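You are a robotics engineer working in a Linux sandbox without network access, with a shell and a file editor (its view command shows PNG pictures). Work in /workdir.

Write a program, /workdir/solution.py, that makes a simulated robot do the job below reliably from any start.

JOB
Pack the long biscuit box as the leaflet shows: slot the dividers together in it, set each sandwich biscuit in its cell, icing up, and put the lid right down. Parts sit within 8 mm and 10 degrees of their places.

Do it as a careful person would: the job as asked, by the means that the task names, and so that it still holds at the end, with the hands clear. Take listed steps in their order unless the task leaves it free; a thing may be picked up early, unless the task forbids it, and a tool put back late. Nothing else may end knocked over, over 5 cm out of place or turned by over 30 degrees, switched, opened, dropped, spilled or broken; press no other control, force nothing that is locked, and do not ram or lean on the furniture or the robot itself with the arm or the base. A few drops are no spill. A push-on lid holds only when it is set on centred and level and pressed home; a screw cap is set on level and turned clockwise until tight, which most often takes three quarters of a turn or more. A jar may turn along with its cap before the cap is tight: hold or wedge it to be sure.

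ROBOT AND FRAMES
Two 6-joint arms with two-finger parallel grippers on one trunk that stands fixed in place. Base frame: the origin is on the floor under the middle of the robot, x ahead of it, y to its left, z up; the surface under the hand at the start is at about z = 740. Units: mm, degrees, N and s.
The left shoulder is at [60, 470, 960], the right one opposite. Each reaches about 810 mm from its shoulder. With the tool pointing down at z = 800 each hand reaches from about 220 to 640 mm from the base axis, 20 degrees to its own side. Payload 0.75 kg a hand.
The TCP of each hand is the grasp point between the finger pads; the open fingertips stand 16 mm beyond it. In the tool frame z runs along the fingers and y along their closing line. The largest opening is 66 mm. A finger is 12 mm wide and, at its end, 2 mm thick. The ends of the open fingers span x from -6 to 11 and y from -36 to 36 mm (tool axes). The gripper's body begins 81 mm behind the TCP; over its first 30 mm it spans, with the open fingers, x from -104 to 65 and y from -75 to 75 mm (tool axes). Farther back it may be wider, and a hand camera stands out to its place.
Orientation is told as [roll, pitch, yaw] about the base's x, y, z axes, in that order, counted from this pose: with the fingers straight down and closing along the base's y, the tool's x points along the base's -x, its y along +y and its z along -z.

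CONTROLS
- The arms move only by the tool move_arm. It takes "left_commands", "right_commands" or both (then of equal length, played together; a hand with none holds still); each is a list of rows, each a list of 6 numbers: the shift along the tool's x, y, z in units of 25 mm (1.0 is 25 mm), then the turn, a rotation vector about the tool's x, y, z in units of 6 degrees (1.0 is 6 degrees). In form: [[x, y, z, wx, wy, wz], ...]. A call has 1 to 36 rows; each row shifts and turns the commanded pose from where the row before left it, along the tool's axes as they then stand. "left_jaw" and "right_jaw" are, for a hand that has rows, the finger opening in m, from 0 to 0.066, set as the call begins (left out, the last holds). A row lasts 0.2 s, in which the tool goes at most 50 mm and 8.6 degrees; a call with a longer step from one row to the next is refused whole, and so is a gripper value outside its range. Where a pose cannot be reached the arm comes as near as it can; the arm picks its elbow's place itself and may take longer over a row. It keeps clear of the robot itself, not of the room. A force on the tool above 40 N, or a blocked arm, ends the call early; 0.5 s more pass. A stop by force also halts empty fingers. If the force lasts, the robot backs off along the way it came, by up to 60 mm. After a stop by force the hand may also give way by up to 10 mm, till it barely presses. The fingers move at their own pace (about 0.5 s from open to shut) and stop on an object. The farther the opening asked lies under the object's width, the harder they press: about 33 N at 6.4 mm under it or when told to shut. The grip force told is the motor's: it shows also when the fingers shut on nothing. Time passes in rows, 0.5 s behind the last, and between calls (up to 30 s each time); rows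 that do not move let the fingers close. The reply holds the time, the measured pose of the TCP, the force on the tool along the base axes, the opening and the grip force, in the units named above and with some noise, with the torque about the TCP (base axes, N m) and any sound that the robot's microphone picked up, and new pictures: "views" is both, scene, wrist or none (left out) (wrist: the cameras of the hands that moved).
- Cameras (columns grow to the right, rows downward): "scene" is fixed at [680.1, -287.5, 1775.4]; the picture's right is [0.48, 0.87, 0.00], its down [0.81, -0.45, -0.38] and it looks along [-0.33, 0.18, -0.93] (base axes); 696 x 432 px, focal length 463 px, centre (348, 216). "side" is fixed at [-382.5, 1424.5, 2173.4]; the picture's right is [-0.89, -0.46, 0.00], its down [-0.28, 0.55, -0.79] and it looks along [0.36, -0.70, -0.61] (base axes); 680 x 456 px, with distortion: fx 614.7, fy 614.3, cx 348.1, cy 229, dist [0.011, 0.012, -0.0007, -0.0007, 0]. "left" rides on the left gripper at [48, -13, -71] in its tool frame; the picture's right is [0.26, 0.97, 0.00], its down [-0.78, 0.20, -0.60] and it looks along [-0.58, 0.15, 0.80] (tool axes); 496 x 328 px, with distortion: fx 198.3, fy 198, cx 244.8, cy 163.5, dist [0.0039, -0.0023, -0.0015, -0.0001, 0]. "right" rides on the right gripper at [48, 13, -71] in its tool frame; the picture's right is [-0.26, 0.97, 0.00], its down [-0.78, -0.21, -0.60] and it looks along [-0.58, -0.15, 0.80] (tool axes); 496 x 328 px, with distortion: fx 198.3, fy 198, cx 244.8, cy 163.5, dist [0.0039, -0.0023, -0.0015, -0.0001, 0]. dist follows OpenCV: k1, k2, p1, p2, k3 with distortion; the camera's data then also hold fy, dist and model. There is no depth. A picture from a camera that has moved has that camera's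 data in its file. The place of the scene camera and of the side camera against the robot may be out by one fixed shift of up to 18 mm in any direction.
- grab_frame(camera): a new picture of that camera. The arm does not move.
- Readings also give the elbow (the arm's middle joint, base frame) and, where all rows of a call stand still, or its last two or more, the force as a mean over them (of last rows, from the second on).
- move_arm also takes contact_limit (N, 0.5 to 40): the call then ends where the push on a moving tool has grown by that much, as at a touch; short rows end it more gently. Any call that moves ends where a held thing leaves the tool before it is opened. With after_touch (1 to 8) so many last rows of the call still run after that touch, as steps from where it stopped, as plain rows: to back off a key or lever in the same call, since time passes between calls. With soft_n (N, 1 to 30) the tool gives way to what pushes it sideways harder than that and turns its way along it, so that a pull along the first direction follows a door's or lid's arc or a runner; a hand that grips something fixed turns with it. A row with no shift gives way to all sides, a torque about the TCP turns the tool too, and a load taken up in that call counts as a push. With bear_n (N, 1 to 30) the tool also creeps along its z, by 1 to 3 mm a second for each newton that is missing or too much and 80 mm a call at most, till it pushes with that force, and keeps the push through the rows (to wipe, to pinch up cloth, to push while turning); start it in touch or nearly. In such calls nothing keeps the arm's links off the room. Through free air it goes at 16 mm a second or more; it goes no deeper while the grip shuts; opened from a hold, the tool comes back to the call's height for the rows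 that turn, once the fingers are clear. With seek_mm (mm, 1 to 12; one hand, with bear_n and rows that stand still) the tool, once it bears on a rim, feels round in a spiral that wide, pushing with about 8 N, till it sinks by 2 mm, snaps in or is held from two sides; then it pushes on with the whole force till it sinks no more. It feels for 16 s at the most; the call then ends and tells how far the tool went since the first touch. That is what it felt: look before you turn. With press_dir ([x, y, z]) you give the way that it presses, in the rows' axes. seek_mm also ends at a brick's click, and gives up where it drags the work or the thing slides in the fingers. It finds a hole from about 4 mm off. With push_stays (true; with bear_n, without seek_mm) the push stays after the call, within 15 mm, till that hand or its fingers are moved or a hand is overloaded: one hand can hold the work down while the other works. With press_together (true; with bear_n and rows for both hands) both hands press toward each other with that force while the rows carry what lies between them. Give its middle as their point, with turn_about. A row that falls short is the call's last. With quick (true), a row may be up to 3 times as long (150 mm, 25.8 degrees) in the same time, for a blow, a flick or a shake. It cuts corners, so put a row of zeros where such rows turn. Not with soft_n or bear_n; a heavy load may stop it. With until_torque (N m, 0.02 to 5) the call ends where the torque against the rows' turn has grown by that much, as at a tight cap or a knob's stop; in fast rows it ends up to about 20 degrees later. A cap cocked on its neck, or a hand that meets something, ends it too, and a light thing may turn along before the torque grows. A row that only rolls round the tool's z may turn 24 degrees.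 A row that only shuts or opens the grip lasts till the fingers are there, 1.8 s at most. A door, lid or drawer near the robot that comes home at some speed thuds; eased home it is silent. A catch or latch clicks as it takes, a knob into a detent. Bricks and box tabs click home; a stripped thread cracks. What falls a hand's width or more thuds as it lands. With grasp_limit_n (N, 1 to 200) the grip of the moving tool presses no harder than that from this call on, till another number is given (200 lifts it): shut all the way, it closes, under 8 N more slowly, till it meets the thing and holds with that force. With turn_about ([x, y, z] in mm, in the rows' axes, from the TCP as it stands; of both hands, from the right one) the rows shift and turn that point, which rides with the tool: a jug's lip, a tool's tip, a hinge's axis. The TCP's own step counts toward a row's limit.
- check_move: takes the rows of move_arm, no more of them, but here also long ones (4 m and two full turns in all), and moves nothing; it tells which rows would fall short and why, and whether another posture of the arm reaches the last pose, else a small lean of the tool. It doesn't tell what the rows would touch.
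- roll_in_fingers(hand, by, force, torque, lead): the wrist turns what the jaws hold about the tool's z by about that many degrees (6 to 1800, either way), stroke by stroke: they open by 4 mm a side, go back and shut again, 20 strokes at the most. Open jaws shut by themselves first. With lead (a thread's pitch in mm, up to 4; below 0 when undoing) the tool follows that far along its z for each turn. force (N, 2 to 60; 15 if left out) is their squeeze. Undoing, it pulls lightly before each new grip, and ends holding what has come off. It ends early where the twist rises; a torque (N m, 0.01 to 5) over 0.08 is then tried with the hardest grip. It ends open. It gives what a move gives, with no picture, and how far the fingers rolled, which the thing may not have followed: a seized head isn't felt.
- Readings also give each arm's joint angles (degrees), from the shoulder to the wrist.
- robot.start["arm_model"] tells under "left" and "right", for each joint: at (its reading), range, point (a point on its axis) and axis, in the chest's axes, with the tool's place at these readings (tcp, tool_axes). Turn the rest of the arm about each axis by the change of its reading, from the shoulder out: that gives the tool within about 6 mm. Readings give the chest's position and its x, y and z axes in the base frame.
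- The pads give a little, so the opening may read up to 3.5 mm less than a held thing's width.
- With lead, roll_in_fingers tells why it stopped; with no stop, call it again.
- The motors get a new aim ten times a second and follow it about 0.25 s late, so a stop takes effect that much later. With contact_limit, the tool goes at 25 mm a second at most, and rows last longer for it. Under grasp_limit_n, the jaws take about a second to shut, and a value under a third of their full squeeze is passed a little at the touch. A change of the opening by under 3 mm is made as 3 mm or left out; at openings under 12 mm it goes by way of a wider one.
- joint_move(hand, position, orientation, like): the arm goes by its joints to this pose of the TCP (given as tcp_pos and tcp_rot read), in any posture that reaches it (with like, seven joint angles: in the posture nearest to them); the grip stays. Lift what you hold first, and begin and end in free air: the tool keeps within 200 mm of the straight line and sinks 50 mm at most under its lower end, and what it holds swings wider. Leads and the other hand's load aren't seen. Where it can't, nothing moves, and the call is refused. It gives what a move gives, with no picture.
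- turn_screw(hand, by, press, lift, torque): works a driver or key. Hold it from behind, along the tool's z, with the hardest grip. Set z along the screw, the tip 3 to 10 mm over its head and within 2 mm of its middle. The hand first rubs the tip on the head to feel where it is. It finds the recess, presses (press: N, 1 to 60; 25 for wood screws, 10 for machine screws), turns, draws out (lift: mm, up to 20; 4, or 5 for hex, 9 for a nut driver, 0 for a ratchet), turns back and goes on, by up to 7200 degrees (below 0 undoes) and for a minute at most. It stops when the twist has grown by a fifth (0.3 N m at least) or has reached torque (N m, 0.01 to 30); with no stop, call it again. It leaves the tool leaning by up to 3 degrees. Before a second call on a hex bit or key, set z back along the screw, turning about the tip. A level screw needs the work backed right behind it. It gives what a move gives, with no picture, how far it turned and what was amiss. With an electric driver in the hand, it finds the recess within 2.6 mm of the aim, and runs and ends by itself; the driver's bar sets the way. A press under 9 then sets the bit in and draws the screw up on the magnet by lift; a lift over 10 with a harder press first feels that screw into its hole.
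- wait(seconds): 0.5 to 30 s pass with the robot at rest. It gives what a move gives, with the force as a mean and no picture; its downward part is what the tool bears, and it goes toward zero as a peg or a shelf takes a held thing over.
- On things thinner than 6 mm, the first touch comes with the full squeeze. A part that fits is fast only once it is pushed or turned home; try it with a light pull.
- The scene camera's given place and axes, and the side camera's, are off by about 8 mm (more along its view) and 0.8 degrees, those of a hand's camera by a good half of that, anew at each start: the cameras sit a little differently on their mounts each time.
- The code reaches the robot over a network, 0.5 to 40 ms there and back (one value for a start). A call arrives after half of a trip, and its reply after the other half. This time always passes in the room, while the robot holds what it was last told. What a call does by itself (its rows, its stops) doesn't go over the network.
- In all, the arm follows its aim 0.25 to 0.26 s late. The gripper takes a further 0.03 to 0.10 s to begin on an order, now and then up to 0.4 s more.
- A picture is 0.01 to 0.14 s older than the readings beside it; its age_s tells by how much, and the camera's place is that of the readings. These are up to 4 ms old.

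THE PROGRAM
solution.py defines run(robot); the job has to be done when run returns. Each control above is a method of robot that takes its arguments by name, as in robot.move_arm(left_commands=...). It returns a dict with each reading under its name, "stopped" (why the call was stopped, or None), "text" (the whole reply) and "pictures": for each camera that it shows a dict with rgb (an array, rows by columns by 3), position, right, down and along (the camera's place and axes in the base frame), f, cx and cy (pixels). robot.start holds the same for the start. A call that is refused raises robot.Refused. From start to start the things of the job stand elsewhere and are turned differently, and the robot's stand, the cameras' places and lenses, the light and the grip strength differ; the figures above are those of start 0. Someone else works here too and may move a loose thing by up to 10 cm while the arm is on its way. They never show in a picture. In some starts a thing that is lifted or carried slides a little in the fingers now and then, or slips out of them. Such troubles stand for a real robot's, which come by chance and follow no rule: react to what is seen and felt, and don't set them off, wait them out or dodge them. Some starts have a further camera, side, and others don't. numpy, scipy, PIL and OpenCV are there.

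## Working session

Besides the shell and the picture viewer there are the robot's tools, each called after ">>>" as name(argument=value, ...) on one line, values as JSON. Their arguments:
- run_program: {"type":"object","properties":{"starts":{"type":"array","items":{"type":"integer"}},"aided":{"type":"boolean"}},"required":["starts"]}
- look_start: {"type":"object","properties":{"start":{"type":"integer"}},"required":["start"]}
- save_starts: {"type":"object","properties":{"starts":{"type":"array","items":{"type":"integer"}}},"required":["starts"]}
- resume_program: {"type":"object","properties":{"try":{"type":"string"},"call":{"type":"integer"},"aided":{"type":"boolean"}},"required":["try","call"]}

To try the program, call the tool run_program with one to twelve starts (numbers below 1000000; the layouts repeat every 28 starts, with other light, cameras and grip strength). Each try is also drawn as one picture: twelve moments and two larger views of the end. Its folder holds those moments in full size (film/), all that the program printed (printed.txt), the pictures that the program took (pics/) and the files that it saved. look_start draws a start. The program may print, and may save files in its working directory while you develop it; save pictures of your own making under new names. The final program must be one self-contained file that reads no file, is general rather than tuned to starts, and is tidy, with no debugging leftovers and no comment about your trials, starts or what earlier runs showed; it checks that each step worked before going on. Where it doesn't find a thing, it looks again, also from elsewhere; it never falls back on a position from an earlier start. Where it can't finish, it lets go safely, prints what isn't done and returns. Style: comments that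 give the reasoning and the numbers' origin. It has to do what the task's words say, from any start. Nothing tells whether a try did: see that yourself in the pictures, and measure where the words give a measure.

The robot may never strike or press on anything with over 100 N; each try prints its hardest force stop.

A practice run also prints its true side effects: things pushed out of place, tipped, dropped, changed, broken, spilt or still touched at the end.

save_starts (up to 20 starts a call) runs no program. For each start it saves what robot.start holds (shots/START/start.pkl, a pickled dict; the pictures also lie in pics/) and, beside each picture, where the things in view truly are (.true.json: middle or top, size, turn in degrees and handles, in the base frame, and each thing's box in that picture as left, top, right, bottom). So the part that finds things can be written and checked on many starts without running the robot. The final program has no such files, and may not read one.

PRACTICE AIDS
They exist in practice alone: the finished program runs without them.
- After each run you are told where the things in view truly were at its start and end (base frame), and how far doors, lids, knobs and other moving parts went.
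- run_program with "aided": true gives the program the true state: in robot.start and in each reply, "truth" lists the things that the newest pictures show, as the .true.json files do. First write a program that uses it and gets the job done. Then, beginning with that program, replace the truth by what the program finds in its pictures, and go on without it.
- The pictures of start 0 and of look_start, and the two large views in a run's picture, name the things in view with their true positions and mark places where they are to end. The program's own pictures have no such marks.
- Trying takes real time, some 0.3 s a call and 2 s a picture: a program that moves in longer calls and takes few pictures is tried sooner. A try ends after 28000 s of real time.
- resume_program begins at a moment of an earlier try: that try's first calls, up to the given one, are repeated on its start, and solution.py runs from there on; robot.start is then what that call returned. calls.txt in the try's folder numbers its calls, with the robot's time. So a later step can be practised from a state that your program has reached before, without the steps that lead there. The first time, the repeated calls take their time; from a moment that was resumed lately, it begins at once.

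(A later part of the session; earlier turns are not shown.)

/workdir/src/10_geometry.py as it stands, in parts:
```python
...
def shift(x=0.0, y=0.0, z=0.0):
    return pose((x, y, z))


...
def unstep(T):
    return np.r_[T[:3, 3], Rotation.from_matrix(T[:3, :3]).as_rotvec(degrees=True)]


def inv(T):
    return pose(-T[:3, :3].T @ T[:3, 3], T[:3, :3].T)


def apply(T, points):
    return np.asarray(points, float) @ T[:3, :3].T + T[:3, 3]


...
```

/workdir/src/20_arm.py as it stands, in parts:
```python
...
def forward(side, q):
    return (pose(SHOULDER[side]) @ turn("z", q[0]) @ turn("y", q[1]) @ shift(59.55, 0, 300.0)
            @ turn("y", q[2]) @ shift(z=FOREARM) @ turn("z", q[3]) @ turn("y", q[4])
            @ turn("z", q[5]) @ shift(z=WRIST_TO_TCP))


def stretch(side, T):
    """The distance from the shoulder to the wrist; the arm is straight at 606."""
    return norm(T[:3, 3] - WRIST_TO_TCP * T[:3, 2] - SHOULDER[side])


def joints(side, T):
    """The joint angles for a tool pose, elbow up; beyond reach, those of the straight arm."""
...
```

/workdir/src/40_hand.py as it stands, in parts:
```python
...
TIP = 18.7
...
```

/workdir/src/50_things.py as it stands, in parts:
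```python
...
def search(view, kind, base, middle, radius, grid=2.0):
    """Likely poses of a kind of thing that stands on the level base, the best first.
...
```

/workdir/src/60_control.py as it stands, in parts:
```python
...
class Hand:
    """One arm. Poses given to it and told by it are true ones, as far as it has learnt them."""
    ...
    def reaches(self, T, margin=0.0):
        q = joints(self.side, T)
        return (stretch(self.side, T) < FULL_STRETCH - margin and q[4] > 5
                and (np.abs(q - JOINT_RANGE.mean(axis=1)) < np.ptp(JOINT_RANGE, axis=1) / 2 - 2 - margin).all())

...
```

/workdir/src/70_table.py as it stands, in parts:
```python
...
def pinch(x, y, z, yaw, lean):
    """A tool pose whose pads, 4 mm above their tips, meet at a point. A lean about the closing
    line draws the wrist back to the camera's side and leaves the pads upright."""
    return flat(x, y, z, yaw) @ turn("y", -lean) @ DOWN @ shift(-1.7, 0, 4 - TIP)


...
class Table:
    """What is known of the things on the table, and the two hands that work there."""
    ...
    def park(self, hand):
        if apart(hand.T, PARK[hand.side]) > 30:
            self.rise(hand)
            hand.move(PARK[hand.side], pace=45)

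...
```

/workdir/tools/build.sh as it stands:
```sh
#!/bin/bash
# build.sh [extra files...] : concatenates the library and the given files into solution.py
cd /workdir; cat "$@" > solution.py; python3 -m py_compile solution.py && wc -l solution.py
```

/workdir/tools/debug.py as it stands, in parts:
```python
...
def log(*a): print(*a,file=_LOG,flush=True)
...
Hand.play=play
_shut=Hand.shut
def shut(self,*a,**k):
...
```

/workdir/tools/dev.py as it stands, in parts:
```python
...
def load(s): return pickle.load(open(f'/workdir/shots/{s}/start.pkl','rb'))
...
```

View /workdir/v/a.png

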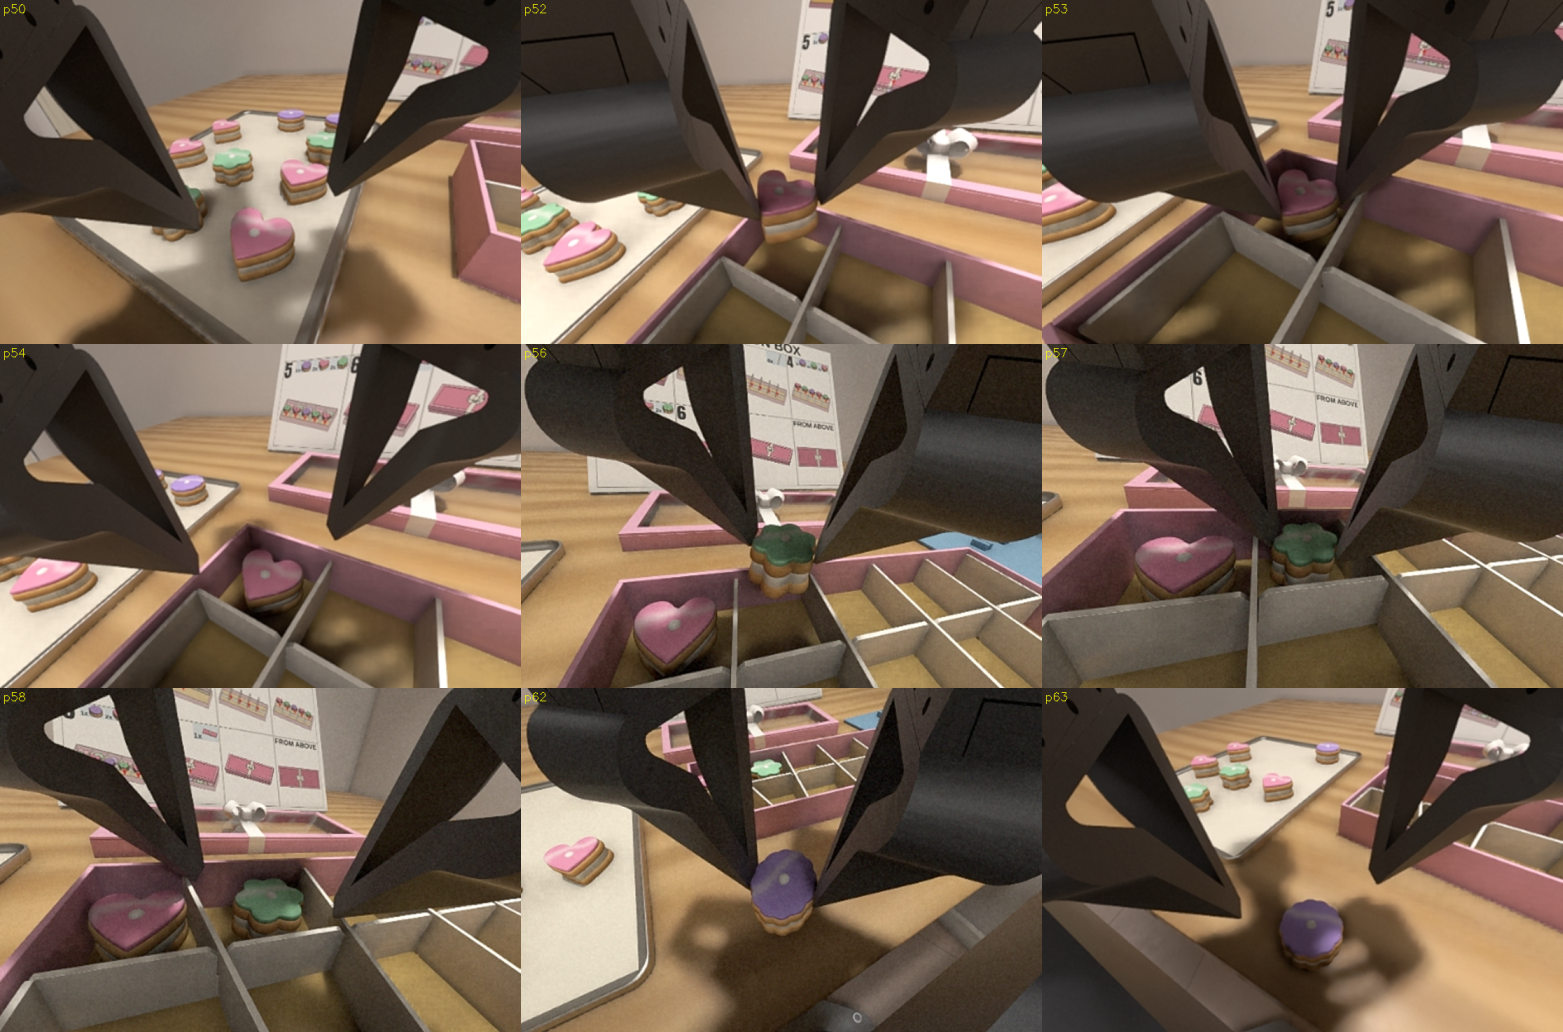

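```bash
cd /workdir && ls runs/019_start0; awk -F'[ :]+' '{print}' runs/019_start0/calls.txt | sed -n '1,3p;176,186p;214,226p' | cut -c1-260
```

```text
calls.txt
dbg.pkl
film
film.png
log.txt
pics
printed.txt
solution.py
1 2.4 s move_arm
2 4.1 s move_arm
3 4.8 s move_arm
176 315.6 s move_arm
177 316.5 s move_arm
178 318.2 s move_arm
179 319.8 s move_arm
180 320.9 s move_arm
181 321.6 s move_arm
182 323.2 s move_arm
183 325.1 s move_arm
184 327.0 s move_arm
185 328.7 s move_arm
186 330.8 s move_arm
214 379.6 s move_arm
215 382.2 s move_arm
216 382.9 s move_arm
217 384.7 s move_arm
218 386.8 s move_arm
219 389.4 s move_arm
220 390.1 s move_arm
221 392.0 s move_arm
222 393.5 s move_arm
223 395.1 s move_arm
224 395.8 s move_arm
225 397.3 s move_arm
226 401.1 s move_arm
```

```bash
cd /workdir && python3 - <<'E'
s=open('tools/debug.py').read()
s=s.replace('''_shut=Hand.shut''','''_move=Hand.move
def move(self,*goals,**k):
    q0,T0,lag=self.q,self.T,self.lag.copy();r=_move(self,*goals,**k);g=goals[-1]
    DBG.setdefault('moves',[]).append(dict(side=self.side,q0=q0,q=self.q,aim=self.aim,want=joints(self.side,g)-self.offset,lag=lag,k=k,T0=T0,T=self.T,goal=g,held=self.held and self.held.kind.name,by=sys._getframe(1).f_code.co_name))
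    tip=lambda T:apply(T,(0,0,TIP))
    log('      mv',self.side[0],'by',tip(g)-tip(T0),'err',tip(self.T)-tip(g),'str',round(stretch(self.side,g)));return r
Hand.move=move
_shut=Hand.shut''')
open('tools/debug.py','w').write(s)
E
cat > tools/e12.py <<'E'
def run(robot):
    W=Table(robot);L,R=W.left,W.right
    W.park(R);W.park(L)
    for H,sg in((L,1),(R,-1)):
        for x,y,yaw,lean in((414,-82,-39,28),(414,-40,-45,28),(414,-40,-45,14),(400,50,-45,0),(400,250,0,0)):
            T=pinch(x,sg*y,810,sg*yaw,lean);log('POSE',x,y,yaw,lean,round(stretch(H.side,T)),joints(H.side,T))
            if not H.reaches(shift(z=35)@T): continue
            H.move(shift(z=32)@T,pace=45)
            for z,pace in((16,5),(0,3),(21,8),(0,4),(30,8),(0,4)): H.move(shift(z=z)@T,pace=pace,touching=pace==8)
        W.park(H)
E
tools/build.sh src/[1-8]*.py tools/e12.py tools/debug.py
```

```text
1319 solution.py
```

>>> run_program(starts=[0])

```text
start 0: the program ran to its end; ended at 143 s after 74 calls; force stops 0; side effects: none; picture: runs/020_start0/film.png
truly, at the start (base frame, mm): long biscuit box middle [369.0, -132.0, 757.0], turned -98.0 degrees; long divider middle [331.0, -439.0, 759.0], turned -90.0 degrees; short divider middle [460.0, -364.0, 759.0], turned 0.0 degrees; short divider middle [461.0, -414.0, 759.0], turned 0.0 degrees; short divider middle [461.0, -464.0, 759.0], turned 0.0 degrees; short divider middle [461.0, -514.0, 759.0], turned 0.0 degrees; heart sandwich biscuit middle [370.0, 106.0, 754.0], turned -93.0 degrees; flower sandwich biscuit middle [311.0, 242.0, 754.0], turned -93.0 degrees; round sandwich biscuit middle [505.0, 165.0, 754.0], turned -93.0 degrees; heart sandwich biscuit middle [377.0, 238.0, 754.0], turned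 -93.0 degrees; flower sandwich biscuit middle [436.0, 103.0, 754.0], turned -93.0 degrees; flower sandwich biscuit middle [308.0, 176.0, 754.0], turned -93.0 degrees; heart sandwich biscuit middle [443.0, 234.0, 754.0], turned -93.0 degrees; round sandwich biscuit middle [502.0, 99.0, 754.0], turned -93.0 degrees; flower sandwich biscuit middle [374.0, 172.0, 754.0], turned -93.0 degrees; heart sandwich biscuit middle [304.0, 110.0, 754.0], turned -93.0 degrees
truly, at the end (base frame, mm): long biscuit box middle [369.0, -132.0, 757.0], turned -98.0 degrees; long divider middle [331.0, -439.0, 759.0], turned -90.0 degrees; short divider middle [460.0, -364.0, 759.0], turned 0.0 degrees; short divider middle [461.0, -414.0, 759.0], turned 0.0 degrees; short divider middle [461.0, -464.0, 759.0], turned 0.0 degrees; short divider middle [461.0, -514.0, 759.0], turned 0.0 degrees; heart sandwich biscuit middle [370.0, 106.0, 754.0], turned -93.0 degrees; flower sandwich biscuit middle [311.0, 242.0, 754.0], turned -93.0 degrees; round sandwich biscuit middle [505.0, 165.0, 754.0], turned -93.0 degrees; heart sandwich biscuit middle [377.0, 238.0, 754.0], turned -93.0 degrees; flower sandwich biscuit middle [436.0, 103.0, 754.0], turned -93.0 degrees; flower sandwich biscuit middle [308.0, 176.0, 754.0], turned -93.0 degrees; heart sandwich biscuit middle [443.0, 234.0, 754.0], turned -93.0 degrees; round sandwich biscuit middle [502.0, 99.0, 754.0], turned -93.0 degrees; flower sandwich biscuit middle [374.0, 172.0, 754.0], turned -93.0 degrees; heart sandwich biscuit middle [304.0, 110.0, 754.0], turned -93.0 degrees
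```

```bash
cd /workdir && python3 - <<'E'
import pickle,numpy as np
np.set_printoptions(suppress=True,precision=2,linewidth=200)
M=pickle.load(open('runs/020_start0/dbg.pkl','rb'))['moves']
for m in M[2:38]:
    print(m['side'][0],round(m['goal'][2,3]-m['T0'][2,3]),'err',(m['T']-m['goal'])[:3,3].round(1),'dq',(m['want']-m['q0'])[[1,2,4]],'aim-q',(m['aim']-m['q'])[[1,2,4]],'lag',m['lag'][[1,2]].ravel())
E
grep POSE runs/020_start0/log.txt | head -5
```

```text
l -107 err [ 2.9  2.5 -5.5] dq [ 70.15 -76.12 -18.97] aim-q [ 0.05  0.27 -0.71] lag [ 0.42  0.51 -0.14  0.38]
l -11 err [ 1.4 -1.7  1.3] dq [ 0.25  1.75 -2.86] aim-q [-0.03  1.   -0.59] lag [-0.17  0.26  0.47  0.24]
l -17 err [-1.  -0.3  0.7] dq [ 1.15  1.   -1.6 ] aim-q [0.4  0.25 0.03] lag [-0.23  0.24  0.62  0.34]
l 20 err [ -2.6   2.3 -16.6] dq [-1.25 -1.7   3.24] aim-q [-1.59 -0.31  0.05] lag [-0.06  0.27  0.32  0.23]
l -4 err [ 0.8  0.6 -0.3] dq [ 0.37  0.58 -2.12] aim-q [-0.07  1.15 -0.98] lag [-0.06  0.27  0.32  0.23]
l 30 err [ -0.8   2.1 -14.9] dq [-2.55 -0.95  2.99] aim-q [-1.8   0.34 -0.55] lag [-0.18  0.26  0.56  0.28]
l -15 err [ 0.1 -0.6 -0.8] dq [ 0.9   1.6  -3.64] aim-q [-0.1   1.04 -0.58] lag [-0.18  0.26  0.56  0.28]
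l 33 err [ -2.2   1.3 -11.2] dq [-11.68  15.86  -5.76] aim-q [-1.52  0.89 -0.62] lag [-0.26  0.25  0.65  0.29]
l -5 err [0.1 0.5 2.5] dq [ 0.35  0.7  -2.1 ] aim-q [ 0.16  0.58 -0.47] lag [-0.84  0.6   0.62  0.29]
l -19 err [-0.1 -0.4  1.2] dq [ 1.86  0.23 -1.84] aim-q [ 0.22  0.59 -0.31] lag [-0.66  0.71  0.44  0.28]
l 20 err [-1.6  1.2 -3.2] dq [-1.73 -0.91  2.86] aim-q [-1.25 -0.65  0.18] lag [-0.59  0.73  0.38  0.28]
l -18 err [ 0.5 -0.3  1.6] dq [ 1.96  0.02 -2.02] aim-q [ 0.27  0.41 -0.4 ] lag [-0.59  0.73  0.38  0.28]
l 28 err [-1.1  0.9 -2.9] dq [-2.53 -1.17  3.83] aim-q [-1.28 -0.46  0.06] lag [-0.54  0.74  0.38  0.28]
l -27 err [-0.3  0.1  0.8] dq [ 2.65  0.65 -3.32] aim-q [ 0.34  0.57 -0.43] lag [-0.54  0.74  0.38  0.28]
l 32 err [-1.1 -0.9 -2.1] dq [  8.05 -25.44  30.79] aim-q [-0.02  0.23 -0.45] lag [-0.47  0.74  0.33  0.28]
l -14 err [ 0.1 -0.8  0.1] dq [ 0.57  1.61 -2.31] aim-q [-0.33  1.46 -0.93] lag [-0.71  0.74  0.46  0.25]
l -16 err [ 0.3 -0.7  1.5] dq [ 0.67  1.86 -2.65] aim-q [-0.24  1.66 -1.06] lag [-0.9   0.73  0.83  0.42]
l 19 err [ 0.1  1.6 -3.2] dq [-1.39 -1.11  2.57] aim-q [-1.67 -0.03 -0.3 ] lag [-0.93  0.73  1.    0.47]
l -18 err [0.1 0.8 0.3] dq [ 1.31  0.96 -2.46] aim-q [ 0.02  1.1  -0.74] lag [-0.93  0.73  1.    0.47]
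l 30 err [ 0.6 -1.3 -0.7] dq [-1.57 -2.72  4.33] aim-q [-1.85  0.81 -0.51] lag [-0.83  0.73  0.84  0.44]
l -29 err [-0.4 -0.5  0.1] dq [ 1.5   2.76 -4.05] aim-q [ 0.25  0.57 -0.03] lag [-0.83  0.73  0.84  0.44]
l 32 err [-0.3 -0.9 -2.3] dq [-9.96 11.54 12.56] aim-q [-1.72  1.07 -0.14] lag [-0.64  0.74  0.47  0.42]
l -14 err [-1.   0.3  1. ] dq [ 0.73  1.34 -2.16] aim-q [0.4  0.37 0.06] lag [-0.86  0.8   0.6   0.42]
l -17 err [-0.1 -0.3  1. ] dq [ 1.65  0.29 -1.72] aim-q [ 0.22  0.92 -0.4 ] lag [-0.64  0.89  0.25  0.41]
l 20 err [ 0.4 -0.9  0. ] dq [-1.58 -1.01  2.5 ] aim-q [-1.75  0.36 -0.3 ] lag [-0.65  0.89  0.38  0.41]
l -21 err [-0.3 -0.4  0.3] dq [ 1.34  1.67 -3.  ] aim-q [ 0.    1.29 -0.8 ] lag [-0.65  0.89  0.38  0.41]
l 30 err [ 0.4 -0.6 -0.1] dq [-2.38 -1.43  3.52] aim-q [-1.97  0.82 -0.83] lag [-0.75  0.87  0.61  0.42]
l -30 err [-0.6  0.6  0.4] dq [ 1.81  2.55 -4.56] aim-q [ 0.43  0.53 -0.21] lag [-0.75  0.87  0.61  0.42]
l 32 err [-0.5 -1.6  3.3] dq [-26.66  40.91 -14.14] aim-q [-0.83  0.46 -0.02] lag [-0.59  0.88  0.34  0.41]
l -19 err [-1.1 -0.4 -2.1] dq [ 2.36  0.59 -2.27] aim-q [0.55 0.34 0.16] lag [-0.08  0.83  0.09  0.41]
l -14 err [-0.7 -0.7 -0.3] dq [ 1.63  0.57 -2.34] aim-q [ 0.52  0.47 -0.06] lag [-0.19  0.79  0.01  0.4 ]
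l 21 err [ 0.1 -0.8 -0.2] dq [-2.46 -0.92  3.24] aim-q [-1.09 -0.27  0.15] lag [-0.22  0.78  0.04  0.41]
l -21 err [-0.3 -0.2 -1.2] dq [ 2.29  1.09 -3.35] aim-q [0.45 0.33 0.24] lag [-0.22  0.78  0.04  0.41]
l 31 err [ 0.2 -0.3  1.1] dq [-3.45 -1.6   5.07] aim-q [-1.08 -0.12 -0.19] lag [-0.27  0.78 -0.02  0.4 ]
l -31 err [ 0.2  0.  -0.7] dq [ 3.31  1.79 -5.27] aim-q [0.35 0.47 0.1 ] lag [-0.27  0.78 -0.02  0.4 ]
l 136 err [-0.3  1.6  0.2] dq [-41.32  22.72  18.52] aim-q [-0.44 -0.12  0.91] lag [-0.36  0.77  0.03  0.41]
POSE 414 -82 -39 28 564 [-60.51  53.45  54.13  13.63  46.91 -28.59]
POSE 414 -40 -45 28 525 [-57.16  44.77  71.1    9.45  37.05 -18.34]
POSE 414 -40 -45 14 574 [-56.13  54.58  48.29   2.99  63.41 -12.15]
POSE 400 50 -45 0 546 [-50.99  46.54  62.65   0.    70.81  -5.99]
POSE 400 250 0 0 411 [-32.78  23.13 105.67   0.    51.2  -32.78]
```

```bash
cd /workdir && grep -A3 'locate lid' runs/019_start1/log.txt | grep -- '->' | head -2; cat > tools/e13.py <<'E'
def run(robot):
    import re
    W=Table(robot);L,R=W.left,W.right
    W.park(R);W.park(L)
    H=R;first=True
    for y,z in((-20,752),(-20,790),(-20,850),(-250,752),(-470,757)):
        for yaw,lean in((0,0),(45,0),(90,0),(135,0),(-45,0),(45,15),(45,30),(0,30)):
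            P=[forward(H.side,H.aim),pinch(300,y,z+100,yaw,lean)]+[pinch(x,y,z+4,yaw,lean) for x in np.arange(320,150,-5)]
            rows=[(unstep(inv(a)@b)/(25,25,25,6,6,6)).tolist() for a,b in zip(P,P[1:])]
            try: t=robot.check_move(right_commands=rows)['text']
            except Exception as e: t=str(e)
            if first: log(t);first=False
            m=re.search(r'row (\d+)[^(]*\(?([^;]*)',t)
            log('CHK',y,z,yaw,lean,m and 320-5*(int(m.group(1))-2),t[:0] if 'body' in t else t[:150])
E
tools/build.sh src/[1-8]*.py tools/e13.py tools/debug.py
```

```text
      -> lid [595.4 -0.3 740.0] yaw 0.84 tilt 0.00 0.00 off [ 0.22  0.03 -0.04 -0.3   1.26 -1.17]
1323 solution.py
```

>>> run_program(starts=[0])

```text
start 0: the program ran to its end; ended at 5 s after 42 calls; force stops 0; side effects: none; picture: runs/021_start0/film.png
truly, at the start (base frame, mm): long biscuit box middle [369.0, -132.0, 757.0], turned -98.0 degrees; long divider middle [331.0, -439.0, 759.0], turned -90.0 degrees; short divider middle [460.0, -364.0, 759.0], turned 0.0 degrees; short divider middle [461.0, -414.0, 759.0], turned 0.0 degrees; short divider middle [461.0, -464.0, 759.0], turned 0.0 degrees; short divider middle [461.0, -514.0, 759.0], turned 0.0 degrees; heart sandwich biscuit middle [370.0, 106.0, 754.0], turned -93.0 degrees; flower sandwich biscuit middle [311.0, 242.0, 754.0], turned -93.0 degrees; round sandwich biscuit middle [505.0, 165.0, 754.0], turned -93.0 degrees; heart sandwich biscuit middle [377.0, 238.0, 754.0], turned -93.0 degrees; flower sandwich biscuit middle [436.0, 103.0, 754.0], turned -93.0 degrees; flower sandwich biscuit middle [308.0, 176.0, 754.0], turned -93.0 degrees; heart sandwich biscuit middle [443.0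, 234.0, 754.0], turned -93.0 degrees; round sandwich biscuit middle [502.0, 99.0, 754.0], turned -93.0 degrees; flower sandwich biscuit middle [374.0, 172.0, 754.0], turned -93.0 degrees; heart sandwich biscuit middle [304.0, 110.0, 754.0], turned -93.0 degrees
truly, at the end (base frame, mm): long biscuit box middle [369.0, -132.0, 757.0], turned -98.0 degrees; long divider middle [331.0, -439.0, 759.0], turned -90.0 degrees; short divider middle [460.0, -364.0, 759.0], turned 0.0 degrees; short divider middle [461.0, -414.0, 759.0], turned 0.0 degrees; short divider middle [461.0, -464.0, 759.0], turned 0.0 degrees; short divider middle [461.0, -514.0, 759.0], turned 0.0 degrees; heart sandwich biscuit middle [370.0, 106.0, 754.0], turned -93.0 degrees; flower sandwich biscuit middle [311.0, 242.0, 754.0], turned -93.0 degrees; round sandwich biscuit middle [505.0, 165.0, 754.0], turned -93.0 degrees; heart sandwich biscuit middle [377.0, 238.0, 754.0], turned -93.0 degrees; flower sandwich biscuit middle [436.0, 103.0, 754.0], turned -93.0 degrees; flower sandwich biscuit middle [308.0, 176.0, 754.0], turned -93.0 degrees; heart sandwich biscuit middle [443.0, 234.0, 754.0], turned -93.0 degrees; round sandwich biscuit middle [502.0, 99.0, 754.0], turned -93.0 degrees; flower sandwich biscuit middle [374.0, 172.0, 754.0], turned -93.0 degrees; heart sandwich biscuit middle [304.0, 110.0, 754.0], turned -93.0 degrees
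```

```bash
cd /workdir && cut -c1-420 runs/021_start0/log.txt | head -60
```

```text
      mv r by [  52.19 -331.84 -115.3 ] err [-1.57  1.89 -3.2 ] str 329
      mv l by [-35.24 309.77 -30.5 ] err [-2.8  -4.39  3.11] str 316
right hand would fall short: row 27, 28, 29, 30, 31, 32, 33, 34, 35 (row 27: the arm would meet the robot's body; short by 6.0 mm and 0.0 degrees; no clear posture reaches the last pose from here)
CHK -20 752 0 0 195 
CHK -20 752 45 0 230 
CHK -20 752 90 0 230 
CHK -20 752 135 0 230 
CHK -20 752 -45 0 230 
CHK -20 752 45 15 240 
CHK -20 752 45 30 260 
CHK -20 752 0 30 275 
CHK -20 790 0 0 185 
CHK -20 790 45 0 215 
CHK -20 790 90 0 220 
CHK -20 790 135 0 215 
CHK -20 790 -45 0 215 
CHK -20 790 45 15 220 
CHK -20 790 45 30 235 
CHK -20 790 0 30 205 
CHK -20 850 0 0 None every row is in reach
CHK -20 850 45 0 None every row is in reach
CHK -20 850 90 0 None every row is in reach
CHK -20 850 135 0 None every row is in reach
CHK -20 850 -45 0 None every row is in reach
CHK -20 850 45 15 None every row is in reach
CHK -20 850 45 30 None every row is in reach
CHK -20 850 0 30 None every row is in reach
CHK -250 752 0 0 195 
CHK -250 752 45 0 230 
CHK -250 752 90 0 230 
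CHK -250 752 135 0 230 
CHK -250 752 -45 0 230 
CHK -250 752 45 15 240 
CHK -250 752 45 30 320 right hand would fall short: row 2, 3, 4, 5, 6, 12, 13, 14, 15, 16, 17, 18, 19, 20, 21, 22, 23, 24, 25, 26, 27, 28, 29, 30, 31, 32, 33, 34, 35 (row 2:
CHK -250 752 0 30 275 
CHK -470 757 0 0 225 
CHK -470 757 45 0 230 
CHK -470 757 90 0 240 
CHK -470 757 135 0 240 
CHK -470 757 -45 0 230 
CHK -470 757 45 15 245 
CHK -470 757 45 30 265 
CHK -470 757 0 30 320 right hand would fall short: row 2, 3, 4, 11, 12, 13, 14, 15, 16, 17, 18, 19, 20, 21, 22, 23, 24, 25, 26, 27, 28, 29, 30, 31, 32, 33, 34, 35 (row 2: t
```

```bash
cd /workdir && wc -l src/*.py tools/* && cat src/10_geometry.py src/20_arm.py src/30_vision.py
```

```text
    87 src/10_geometry.py
    35 src/20_arm.py
   263 src/30_vision.py
    51 src/40_hand.py
   116 src/50_things.py
   216 src/60_control.py
   249 src/70_table.py
   212 src/80_job.py
    24 src/90_run.py
    46 tools/base.py
     3 tools/build.sh
    80 tools/debug.py
    65 tools/dev.py
    18 tools/e1.py
     7 tools/e10.py
    13 tools/e11.py
    10 tools/e12.py
    14 tools/e13.py
    28 tools/e2.py
    22 tools/e3.py
    14 tools/e4.py
    29 tools/e5.py
    10 tools/e6.py
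    22 tools/e7.py
    22 tools/e8.py
     8 tools/e9.py
    13 tools/geo.py
    38 tools/kin0.py
     5 tools/lay.py
   117 tools/mock.py
    13 tools/mont.py
    13 tools/rep.py
    10 tools/show.py
    14 tools/sum.py
     3 tools/sum.sh
    18 tools/t1.py
     9 tools/t10.py
    11 tools/t11.py
     5 tools/t12.py
    10 tools/t13.py
     7 tools/t14.py
    11 tools/t15.py
    14 tools/t16.py
    49 tools/t2.py
    27 tools/t3.py
    33 tools/t4.py
    24 tools/t5.py
    24 tools/t6.py
    20 tools/t7.py
    42 tools/t8.py
    11 tools/t9.py
     8 tools/truth.py
  2213 total
import itertools

import cv2
import numpy as np
from scipy.linalg import block_diag
from scipy.spatial import ConvexHull
from scipy.spatial.transform import Rotation

# ---------------------------------------------------------------------------------------------
# Poses are 4 x 4 matrices, lengths are in mm and angles in degrees.
# ---------------------------------------------------------------------------------------------

TABLE = 740.0


def pose(position=(0, 0, 0), rotation=None):
    T = np.eye(4)
    T[:3, 3] = position
    if rotation is not None:
        T[:3, :3] = rotation
    return T


def turn(axis, degrees):
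    """A turn about the axis 'x', 'y' or 'z'."""
    c, s = np.cos(np.radians(degrees)), np.sin(np.radians(degrees))
    i, j = {"x": (1, 2), "y": (2, 0), "z": (0, 1)}[axis]
    T = np.eye(4)
    T[i, i], T[i, j], T[j, i], T[j, j] = c, -s, s, c
    return T


def shift(x=0.0, y=0.0, z=0.0):
    return pose((x, y, z))


def flat(x, y, z, yaw):
    """The pose of a thing that stands upright."""
    return shift(x, y, z) @ turn("z", yaw)


def step(v):
    """A shift v[:3] together with a rotation vector v[3:]."""
    return pose(v[:3], cv2.Rodrigues(np.radians(np.array(v[3:], float)))[0])


def about(point, T):
    """The turn T, made about a point."""
    return pose(point) @ T @ inv(pose(point))


def unstep(T):
    return np.r_[T[:3, 3], Rotation.from_matrix(T[:3, :3]).as_rotvec(degrees=True)]


def inv(T):
    return pose(-T[:3, :3].T @ T[:3, 3], T[:3, :3].T)


def apply(T, points):
    return np.asarray(points, float) @ T[:3, :3].T + T[:3, 3]


def yaw_of(T):
    return np.degrees(np.arctan2(T[1, 0] - T[0, 1], T[0, 0] + T[1, 1]))


def tilt_of(T):
    return np.degrees(np.arccos(np.clip(T[2, 2], -1, 1)))


def wrap(angle, period=360.0):
    return (angle + period / 2) % period - period / 2


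def norm(v):
    return np.linalg.norm(v, axis=-1)


def apart(A, B):
    """The distance between two poses as seen from above."""
    return norm(A[:2, 3] - B[:2, 3])


# Fingers straight down and closing along y, the hand's camera on the robot's side.
DOWN = np.diag([-1.0, 1.0, -1.0, 1.0])

# ---------------------------------------------------------------------------------------------
# The arm, from robot.start["arm_model"]: waist, shoulder, elbow and a three-axis wrist.
# ---------------------------------------------------------------------------------------------

SHOULDER = {"left": np.array([60.0, 470.0, 960.0]), "right": np.array([60.0, -470.0, 960.0])}
UPPER_ARM = np.hypot(59.55, 300.0)
ELBOW_CRANK = np.degrees(np.arctan2(59.55, 300.0))
FOREARM = 300.0
WRIST_TO_TCP = 199.8


def forward(side, q):
    return (pose(SHOULDER[side]) @ turn("z", q[0]) @ turn("y", q[1]) @ shift(59.55, 0, 300.0)
            @ turn("y", q[2]) @ shift(z=FOREARM) @ turn("z", q[3]) @ turn("y", q[4])
            @ turn("z", q[5]) @ shift(z=WRIST_TO_TCP))


def stretch(side, T):
    """The distance from the shoulder to the wrist; the arm is straight at 606."""
    return norm(T[:3, 3] - WRIST_TO_TCP * T[:3, 2] - SHOULDER[side])


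def joints(side, T):
    """The joint angles for a tool pose, elbow up; beyond reach, those of the straight arm."""
    wrist = T[:3, 3] - WRIST_TO_TCP * T[:3, 2] - SHOULDER[side]
    d = np.clip(norm(wrist), 100.0, UPPER_ARM + FOREARM - 0.01)
    waist = np.degrees(np.arctan2(wrist[1], wrist[0]))
    lean = np.degrees(np.arctan2(norm(wrist[:2]), wrist[2]))
    upper = lean - np.degrees(np.arccos((UPPER_ARM ** 2 + d * d - FOREARM ** 2) / (2 * UPPER_ARM * d)))
    fore = lean + np.degrees(np.arccos((FOREARM ** 2 + d * d - UPPER_ARM ** 2) / (2 * FOREARM * d)))
    M = (turn("z", waist) @ turn("y", fore)).T @ T
    hand = np.degrees([np.arctan2(M[1, 2], M[0, 2]), np.arccos(np.clip(M[2, 2], -1, 1)),
                       np.arctan2(M[2, 1], -M[2, 0])])
    return np.r_[waist, upper - ELBOW_CRANK, fore - upper + ELBOW_CRANK, hand]

# ---------------------------------------------------------------------------------------------
# Seeing: a thing is located by laying its model's outline on the colour edges in a picture.
# ---------------------------------------------------------------------------------------------


def ramp(value, low, high):
    return np.clip((value - low) / (high - low), 0, 1)


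def colour_share(rgb, colour):
    """How surely (0 to 1) each pixel has this colour.

    Log ratios of the channels don't change with shade. In (log R/G, log B/G) the materials lie
    at: pink card (0.45, 0.08), wood (0.3, -0.45), gold floor (0.27, -0.65), white card (0, -0.05),
    mat (-0.28, 0.16), green icing (-0.3, -0.2), lilac icing (0.15, 0.33), rose icing (0.42, 0.15).
    """
    lit = rgb.max(axis=-1)
    if colour == "dark":
        return 1 - ramp(np.log(lit + 4), np.log(35), np.log(130))
    red = np.log((rgb[..., 0] + 4) / (rgb[..., 1] + 4))
    blue = np.log((rgb[..., 2] + 4) / (rgb[..., 1] + 4))
    if colour == "pink":
        return ramp(red + blue, -0.05, 0.4) * ramp(red - blue, -0.05, 0.1)
    if colour == "rose":
        return ramp(red + 1.5 * blue, -0.05, 0.45) * ramp(red - blue, -0.05, 0.1)
    if colour == "lilac":
        return ramp(blue + 0.6 * red, 0.02, 0.3) * ramp(red - blue, 0.12, -0.04)
    if colour == "green":
        return ramp(-red - 0.25 * blue, -0.03, 0.25) * ramp(blue, 0.08, -0.02)
    if colour == "wood":
        return ramp(blue, -0.12, -0.28) * ramp(red, 0.0, 0.1)
    # White card; its shaded faces pick up some colour from the gold floor or from the mat.
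    return (ramp(red - blue, 0.7, 0.3) * ramp(red - blue, -0.35, -0.05) * ramp(red + blue, 0.35, 0.1)
            * ramp(lit, 20, 50))


class View:
    """One picture, its lens, and the pose T of the camera."""

    def __init__(self, picture):
        self.rgb = np.asarray(picture["rgb"], np.float32)
        self.smooth = cv2.GaussianBlur(self.rgb, (0, 0), 0.6)
        self.size = np.array(self.rgb.shape[1::-1])
        self.f = np.array([picture["f"], picture.get("fy", picture["f"])], float)
        self.centre = np.array([picture["cx"], picture["cy"]], float) - 0.5
        self.dist = np.array(picture.get("dist", np.zeros(5)), float)
        axes = np.array([picture["right"], picture["down"], picture["along"]], float).T
        self.T = pose(picture["position"], Rotation.from_matrix(axes).as_matrix())
        self.hidden = np.zeros(self.rgb.shape[:2], np.float32)
        self.shares = {}

    def bend(self, xy):
        k1, k2, p1, p2, k3 = self.dist
        x, y = xy[..., 0], xy[..., 1]
        r2 = np.minimum(x * x + y * y, 4.0)
        radial = r2 * (k1 + r2 * (k2 + r2 * k3))
        return np.stack([x * radial + 2 * p1 * x * y + p2 * (r2 + 2 * x * x),
                         y * radial + 2 * p2 * x * y + p1 * (r2 + 2 * y * y)], axis=-1)

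    def project(self, points):
        """Pixels of points given in the camera's frame; those behind it land far outside."""
        xy = np.clip(points[..., :2] / np.maximum(points[..., 2:], 1.0), -30, 30)
        pixels = (xy + self.bend(xy)) * self.f + self.centre
        return np.where(points[..., 2:] > 1.0, pixels, -9999.0)

    def rays(self, pixels):
        xy = (np.asarray(pixels, float) - self.centre) / self.f
        xy = xy - self.bend(xy)
        return np.concatenate([xy, np.ones_like(xy[..., :1])], axis=-1)

    def pixels(self, points):
        return self.project(apply(inv(self.T), points))

    def on_level(self, pixels, z):
        """Where the rays through these pixels meet the level z."""
        rays = self.rays(pixels) @ self.T[:3, :3].T
        return self.T[:3, 3] + rays * (z - self.T[2, 3]) / np.minimum(rays[..., 2:], -1e-3)

    def share(self, colour):
        if colour not in self.shares:
            self.shares[colour] = colour_share(self.smooth, colour).astype(np.float32)
        return self.shares[colour]

    def shows(self, pixels, margin=2):
        inside = ((pixels > margin) & (pixels < self.size - 1 - margin)).all(axis=-1)
        return inside & (sample(self.hidden, pixels) < 0.01)


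def sample(image, pixels):
    """Bilinear samples of an image at any array of pixels."""
    spots = np.asarray(pixels, np.float32).reshape(-1, 2)
    grid = np.zeros((len(spots) // 1024 + 1, 1024, 2), np.float32)
    grid.reshape(-1, 2)[:len(spots)] = spots
    values = cv2.remap(image, grid, None, cv2.INTER_LINEAR, borderMode=cv2.BORDER_REPLICATE)
    values = values.reshape((-1,) + image.shape[2:])[:len(spots)]
    return values.reshape(np.shape(pixels)[:-1] + image.shape[2:])


def block(x0, x1, y0, y1, z0, z1):
    return np.array(list(itertools.product((x0, x1), (y0, y1), (z0, z1))), float)


class Shape:
    """A union of convex solids of one colour, with points and tangents along its sharp edges."""

    def __init__(self, colour, solids, spacing=3.0):
        self.colour = colour
        self.corners = np.vstack(solids)
        self.planes, points, tangents = [], [], []
        for corners in solids:
            hull = ConvexHull(corners)
            self.planes.append(np.unique(hull.equations.round(5), axis=0))
            for face, others in enumerate(hull.neighbors):
                for k, other in enumerate(others):
                    if face < other and hull.equations[face, :3] @ hull.equations[other, :3] < 0.99:
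                        a, b = corners[np.delete(hull.simplices[face], k)]
                        count = max(1, int(norm(b - a) / spacing))
                        points += [a + (b - a) * (i + 0.5) / count for i in range(count)]
                        tangents += [(b - a) / norm(b - a)] * count
        self.points, self.tangents = np.array(points), np.array(tangents)

    def depth(self, T, rays):
        """The depth at which each of a camera's rays hits the shape posed at T before it."""
        eye, rays = inv(T)[:3, 3], rays @ T[:3, :3]
        nearest = np.full(len(rays), np.inf)
        for planes in self.planes:
            rate = planes[:, :3] @ rays.T
            rate[np.abs(rate) < 1e-9] = 1e-9
            reach = -(planes[:, :3] @ eye + planes[:, 3])[:, None] / rate
            enters = np.where(rate < 0, reach, -np.inf).max(axis=0)
            leaves = np.where(rate > 0, reach, np.inf).min(axis=0)
            nearest = np.where((enters < leaves) & (enters > 0), np.minimum(enters, nearest), nearest)
        return nearest

    def outline(self, view, T, others=()):
        """Edge points where the shape stands out against another colour in this view.

        T and the poses in others, a list of (shape, pose), are in the camera's frame. Each
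        tangent is signed so that normals() points away from the shape.
        """
        keep = view.shows(view.project(apply(T, self.points)))
        points, tangents = self.points[keep], self.tangents[keep]
        pixels, out = normals(view, T, points, tangents)
        depth = apply(T, points)[:, 2]
        beside = [view.rays(pixels + side * 0.3 * out) for side in (1, -1)]
        own = [self.depth(T, rays) for rays in beside]
        sign = np.where(own[0] > own[1], 1.0, -1.0)
        keep = (np.minimum(*own) > depth - 4) & (np.minimum(*own) < depth + 4) & (np.maximum(*own) > depth + 4)
        points, tangents = points[keep], (tangents * sign[:, None])[keep]
        return self.in_the_clear(view, T, points, tangents, others)

    def in_the_clear(self, view, T, points, tangents, others):
        """Drops the points that something covers or that lie before the shape's own colour."""
        pixels, out = normals(view, T, points, tangents)
        depth = apply(T, points)[:, 2]
        keep = view.shows(pixels)
        outside, inside = view.rays(pixels + 2.0 * out), view.rays(pixels - 1.0 * out)
        behind = self.depth(T, outside) if self.planes else np.full(len(points), np.inf)
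        alike = np.isfinite(behind)
        for shape, U in others:
            hit = shape.depth(U, outside)
            keep &= np.minimum(hit, shape.depth(U, inside)) > depth - 3
            alike = np.where(hit < behind, shape.colour in (self.colour, None), alike)
            behind = np.minimum(hit, behind)
        keep &= ~alike
        return points[keep], tangents[keep]


def normals(view, T, points, tangents):
    pixels = view.project(apply(T, points))
    along = view.project(apply(T, points + 0.2 * tangents)) - pixels
    along /= np.maximum(norm(along), 1e-9)[:, None]
    return pixels, np.stack([along[:, 1], -along[:, 0]], axis=-1)


def find_edges(view, colour, pixels, out, reach):
    """How far along each normal the colour ends (pixels), and how clearly (0 to 1)."""
    t = np.arange(-reach - 3, reach + 3.01, 0.5)
    along = out[:, ::-1] * (-1, 1)
    spots = (pixels[:, None, None] + t[:, None, None] * out[:, None, None]
             + np.array([-1.0, 0.0, 1.0])[:, None] * along[:, None, None])
    share = sample(view.share(colour), spots).mean(axis=2)
    free = view.shows(spots[:, :, 1], 0)
    drop = (share[:, 3:-9] - share[:, 9:-3]) * free[:, 3:-9] * free[:, 9:-3]
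    best = (drop * (1 - 0.4 * (t[6:-6] / reach) ** 2)).argmax(axis=1)
    rows = np.arange(len(pixels))
    clear = drop[rows, best]
    # The colour share leans toward the brighter side of an edge; the steepest change of the
    # raw colour nearby doesn't.
    rgb = sample(view.rgb, spots).mean(axis=2)
    near = rgb[rows[:, None], best[:, None] + np.arange(1, 12)]
    change = near[:, 2:4].mean(axis=1) - near[:, 7:9].mean(axis=1)
    slope = ((near[:, :-2] - near[:, 2:]) * change[:, None]).sum(axis=2)
    peak = slope[:, 1:-1].argmax(axis=1) + 1
    a, b, c = (slope[rows, peak + k] for k in (-1, 0, 1))
    fine = np.clip(0.5 * (a - c) / np.minimum(a - 2 * b + c, -1e-6), -0.7, 0.7)
    return t[best + 6] + 0.5 * (peak - 4 + fine), clear


class Fit:
    """The outcome of fit_outline."""

    def __init__(self, x, information, matched, expected):
        self.x, self.information = x, information
        self.matched, self.share = matched, matched / max(expected, 1)


def fit_outline(view, place, sigma, others=lambda x: [], reaches=(12, 6, 3, 2), start=None):
    """Finds the parameters x that lay the outlines of place(x) on the picture's edges.

    place(x) lists (shape, pose in the camera's frame), and others(x) what else may be in the
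    way; x is expected within sigma of zero.
    The search narrows through reaches (pixels), and stray edges are weighted out.
    """
    sigma = np.asarray(sigma, float)
    x = np.zeros(len(sigma)) if start is None else np.array(start, float)
    information, matched, expected = np.zeros((len(x), len(x))), 0, 0
    for reach in reaches:
        placed = place(x)
        found, expected = [], 0
        for i, (shape, T) in enumerate(placed):
            points, tangents = shape.outline(view, T, others(x) + placed[:i] + placed[i + 1:])
            pixels, out = normals(view, T, points, tangents)
            offset, clear = find_edges(view, shape.colour, pixels, out, reach)
            good = clear > 0.25
            found.append((points[good], out[good], (pixels + offset[:, None] * out)[good], clear[good]))
            expected += len(points)
        trust = np.concatenate([f[3] for f in found])
        if len(trust) < 6:
            return Fit(x, information * 0, 0, expected)

        def misses(v):
            return np.concatenate([((view.project(apply(T, points)) - edge) * out).sum(axis=1)
                                   for (_, T), (points, out, edge, _) in zip(place(v), found)])

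        for scale in (reach / 2, reach / 4, reach / 6):
            miss = misses(x)
            J = np.stack([(misses(x + 0.01 * e) - miss) / 0.01 for e in np.eye(len(x))], axis=1)
            # Neighbouring points share their errors, so each counts as if it were 1 px uncertain.
            weight = trust / (1 + (miss / max(scale, 0.5)) ** 2) ** 2
            information = J.T @ (J * weight[:, None])
            x = x - np.linalg.solve(information + np.diag(sigma ** -2.0),
                                    J.T @ (weight * miss) + x / sigma ** 2)
        matched = int((np.abs(misses(x)) < 1.0).sum())
    return Fit(x, information, matched, expected)


class Contour(Shape):
    """A shape whose outline is given point by point, each with a point inside the shape."""

    def __init__(self, colour, solid, points, tangents, insides):
        super().__init__(colour, [solid], spacing=100.0)
        self.points, self.tangents, self.insides = points, tangents, insides

    def outline(self, view, T, others=()):
        pixels, out = normals(view, T, self.points, self.tangents)
        away = ((pixels - view.project(apply(T, self.insides))) * out).sum(axis=1)
        depth = apply(T, self.points)[:, 2]
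        keep = view.shows(pixels)
        for shape, U in others:
            keep &= shape.depth(U, view.rays(pixels)) > depth - 3
        return self.points[keep], (self.tangents * np.sign(away)[:, None])[keep]
```

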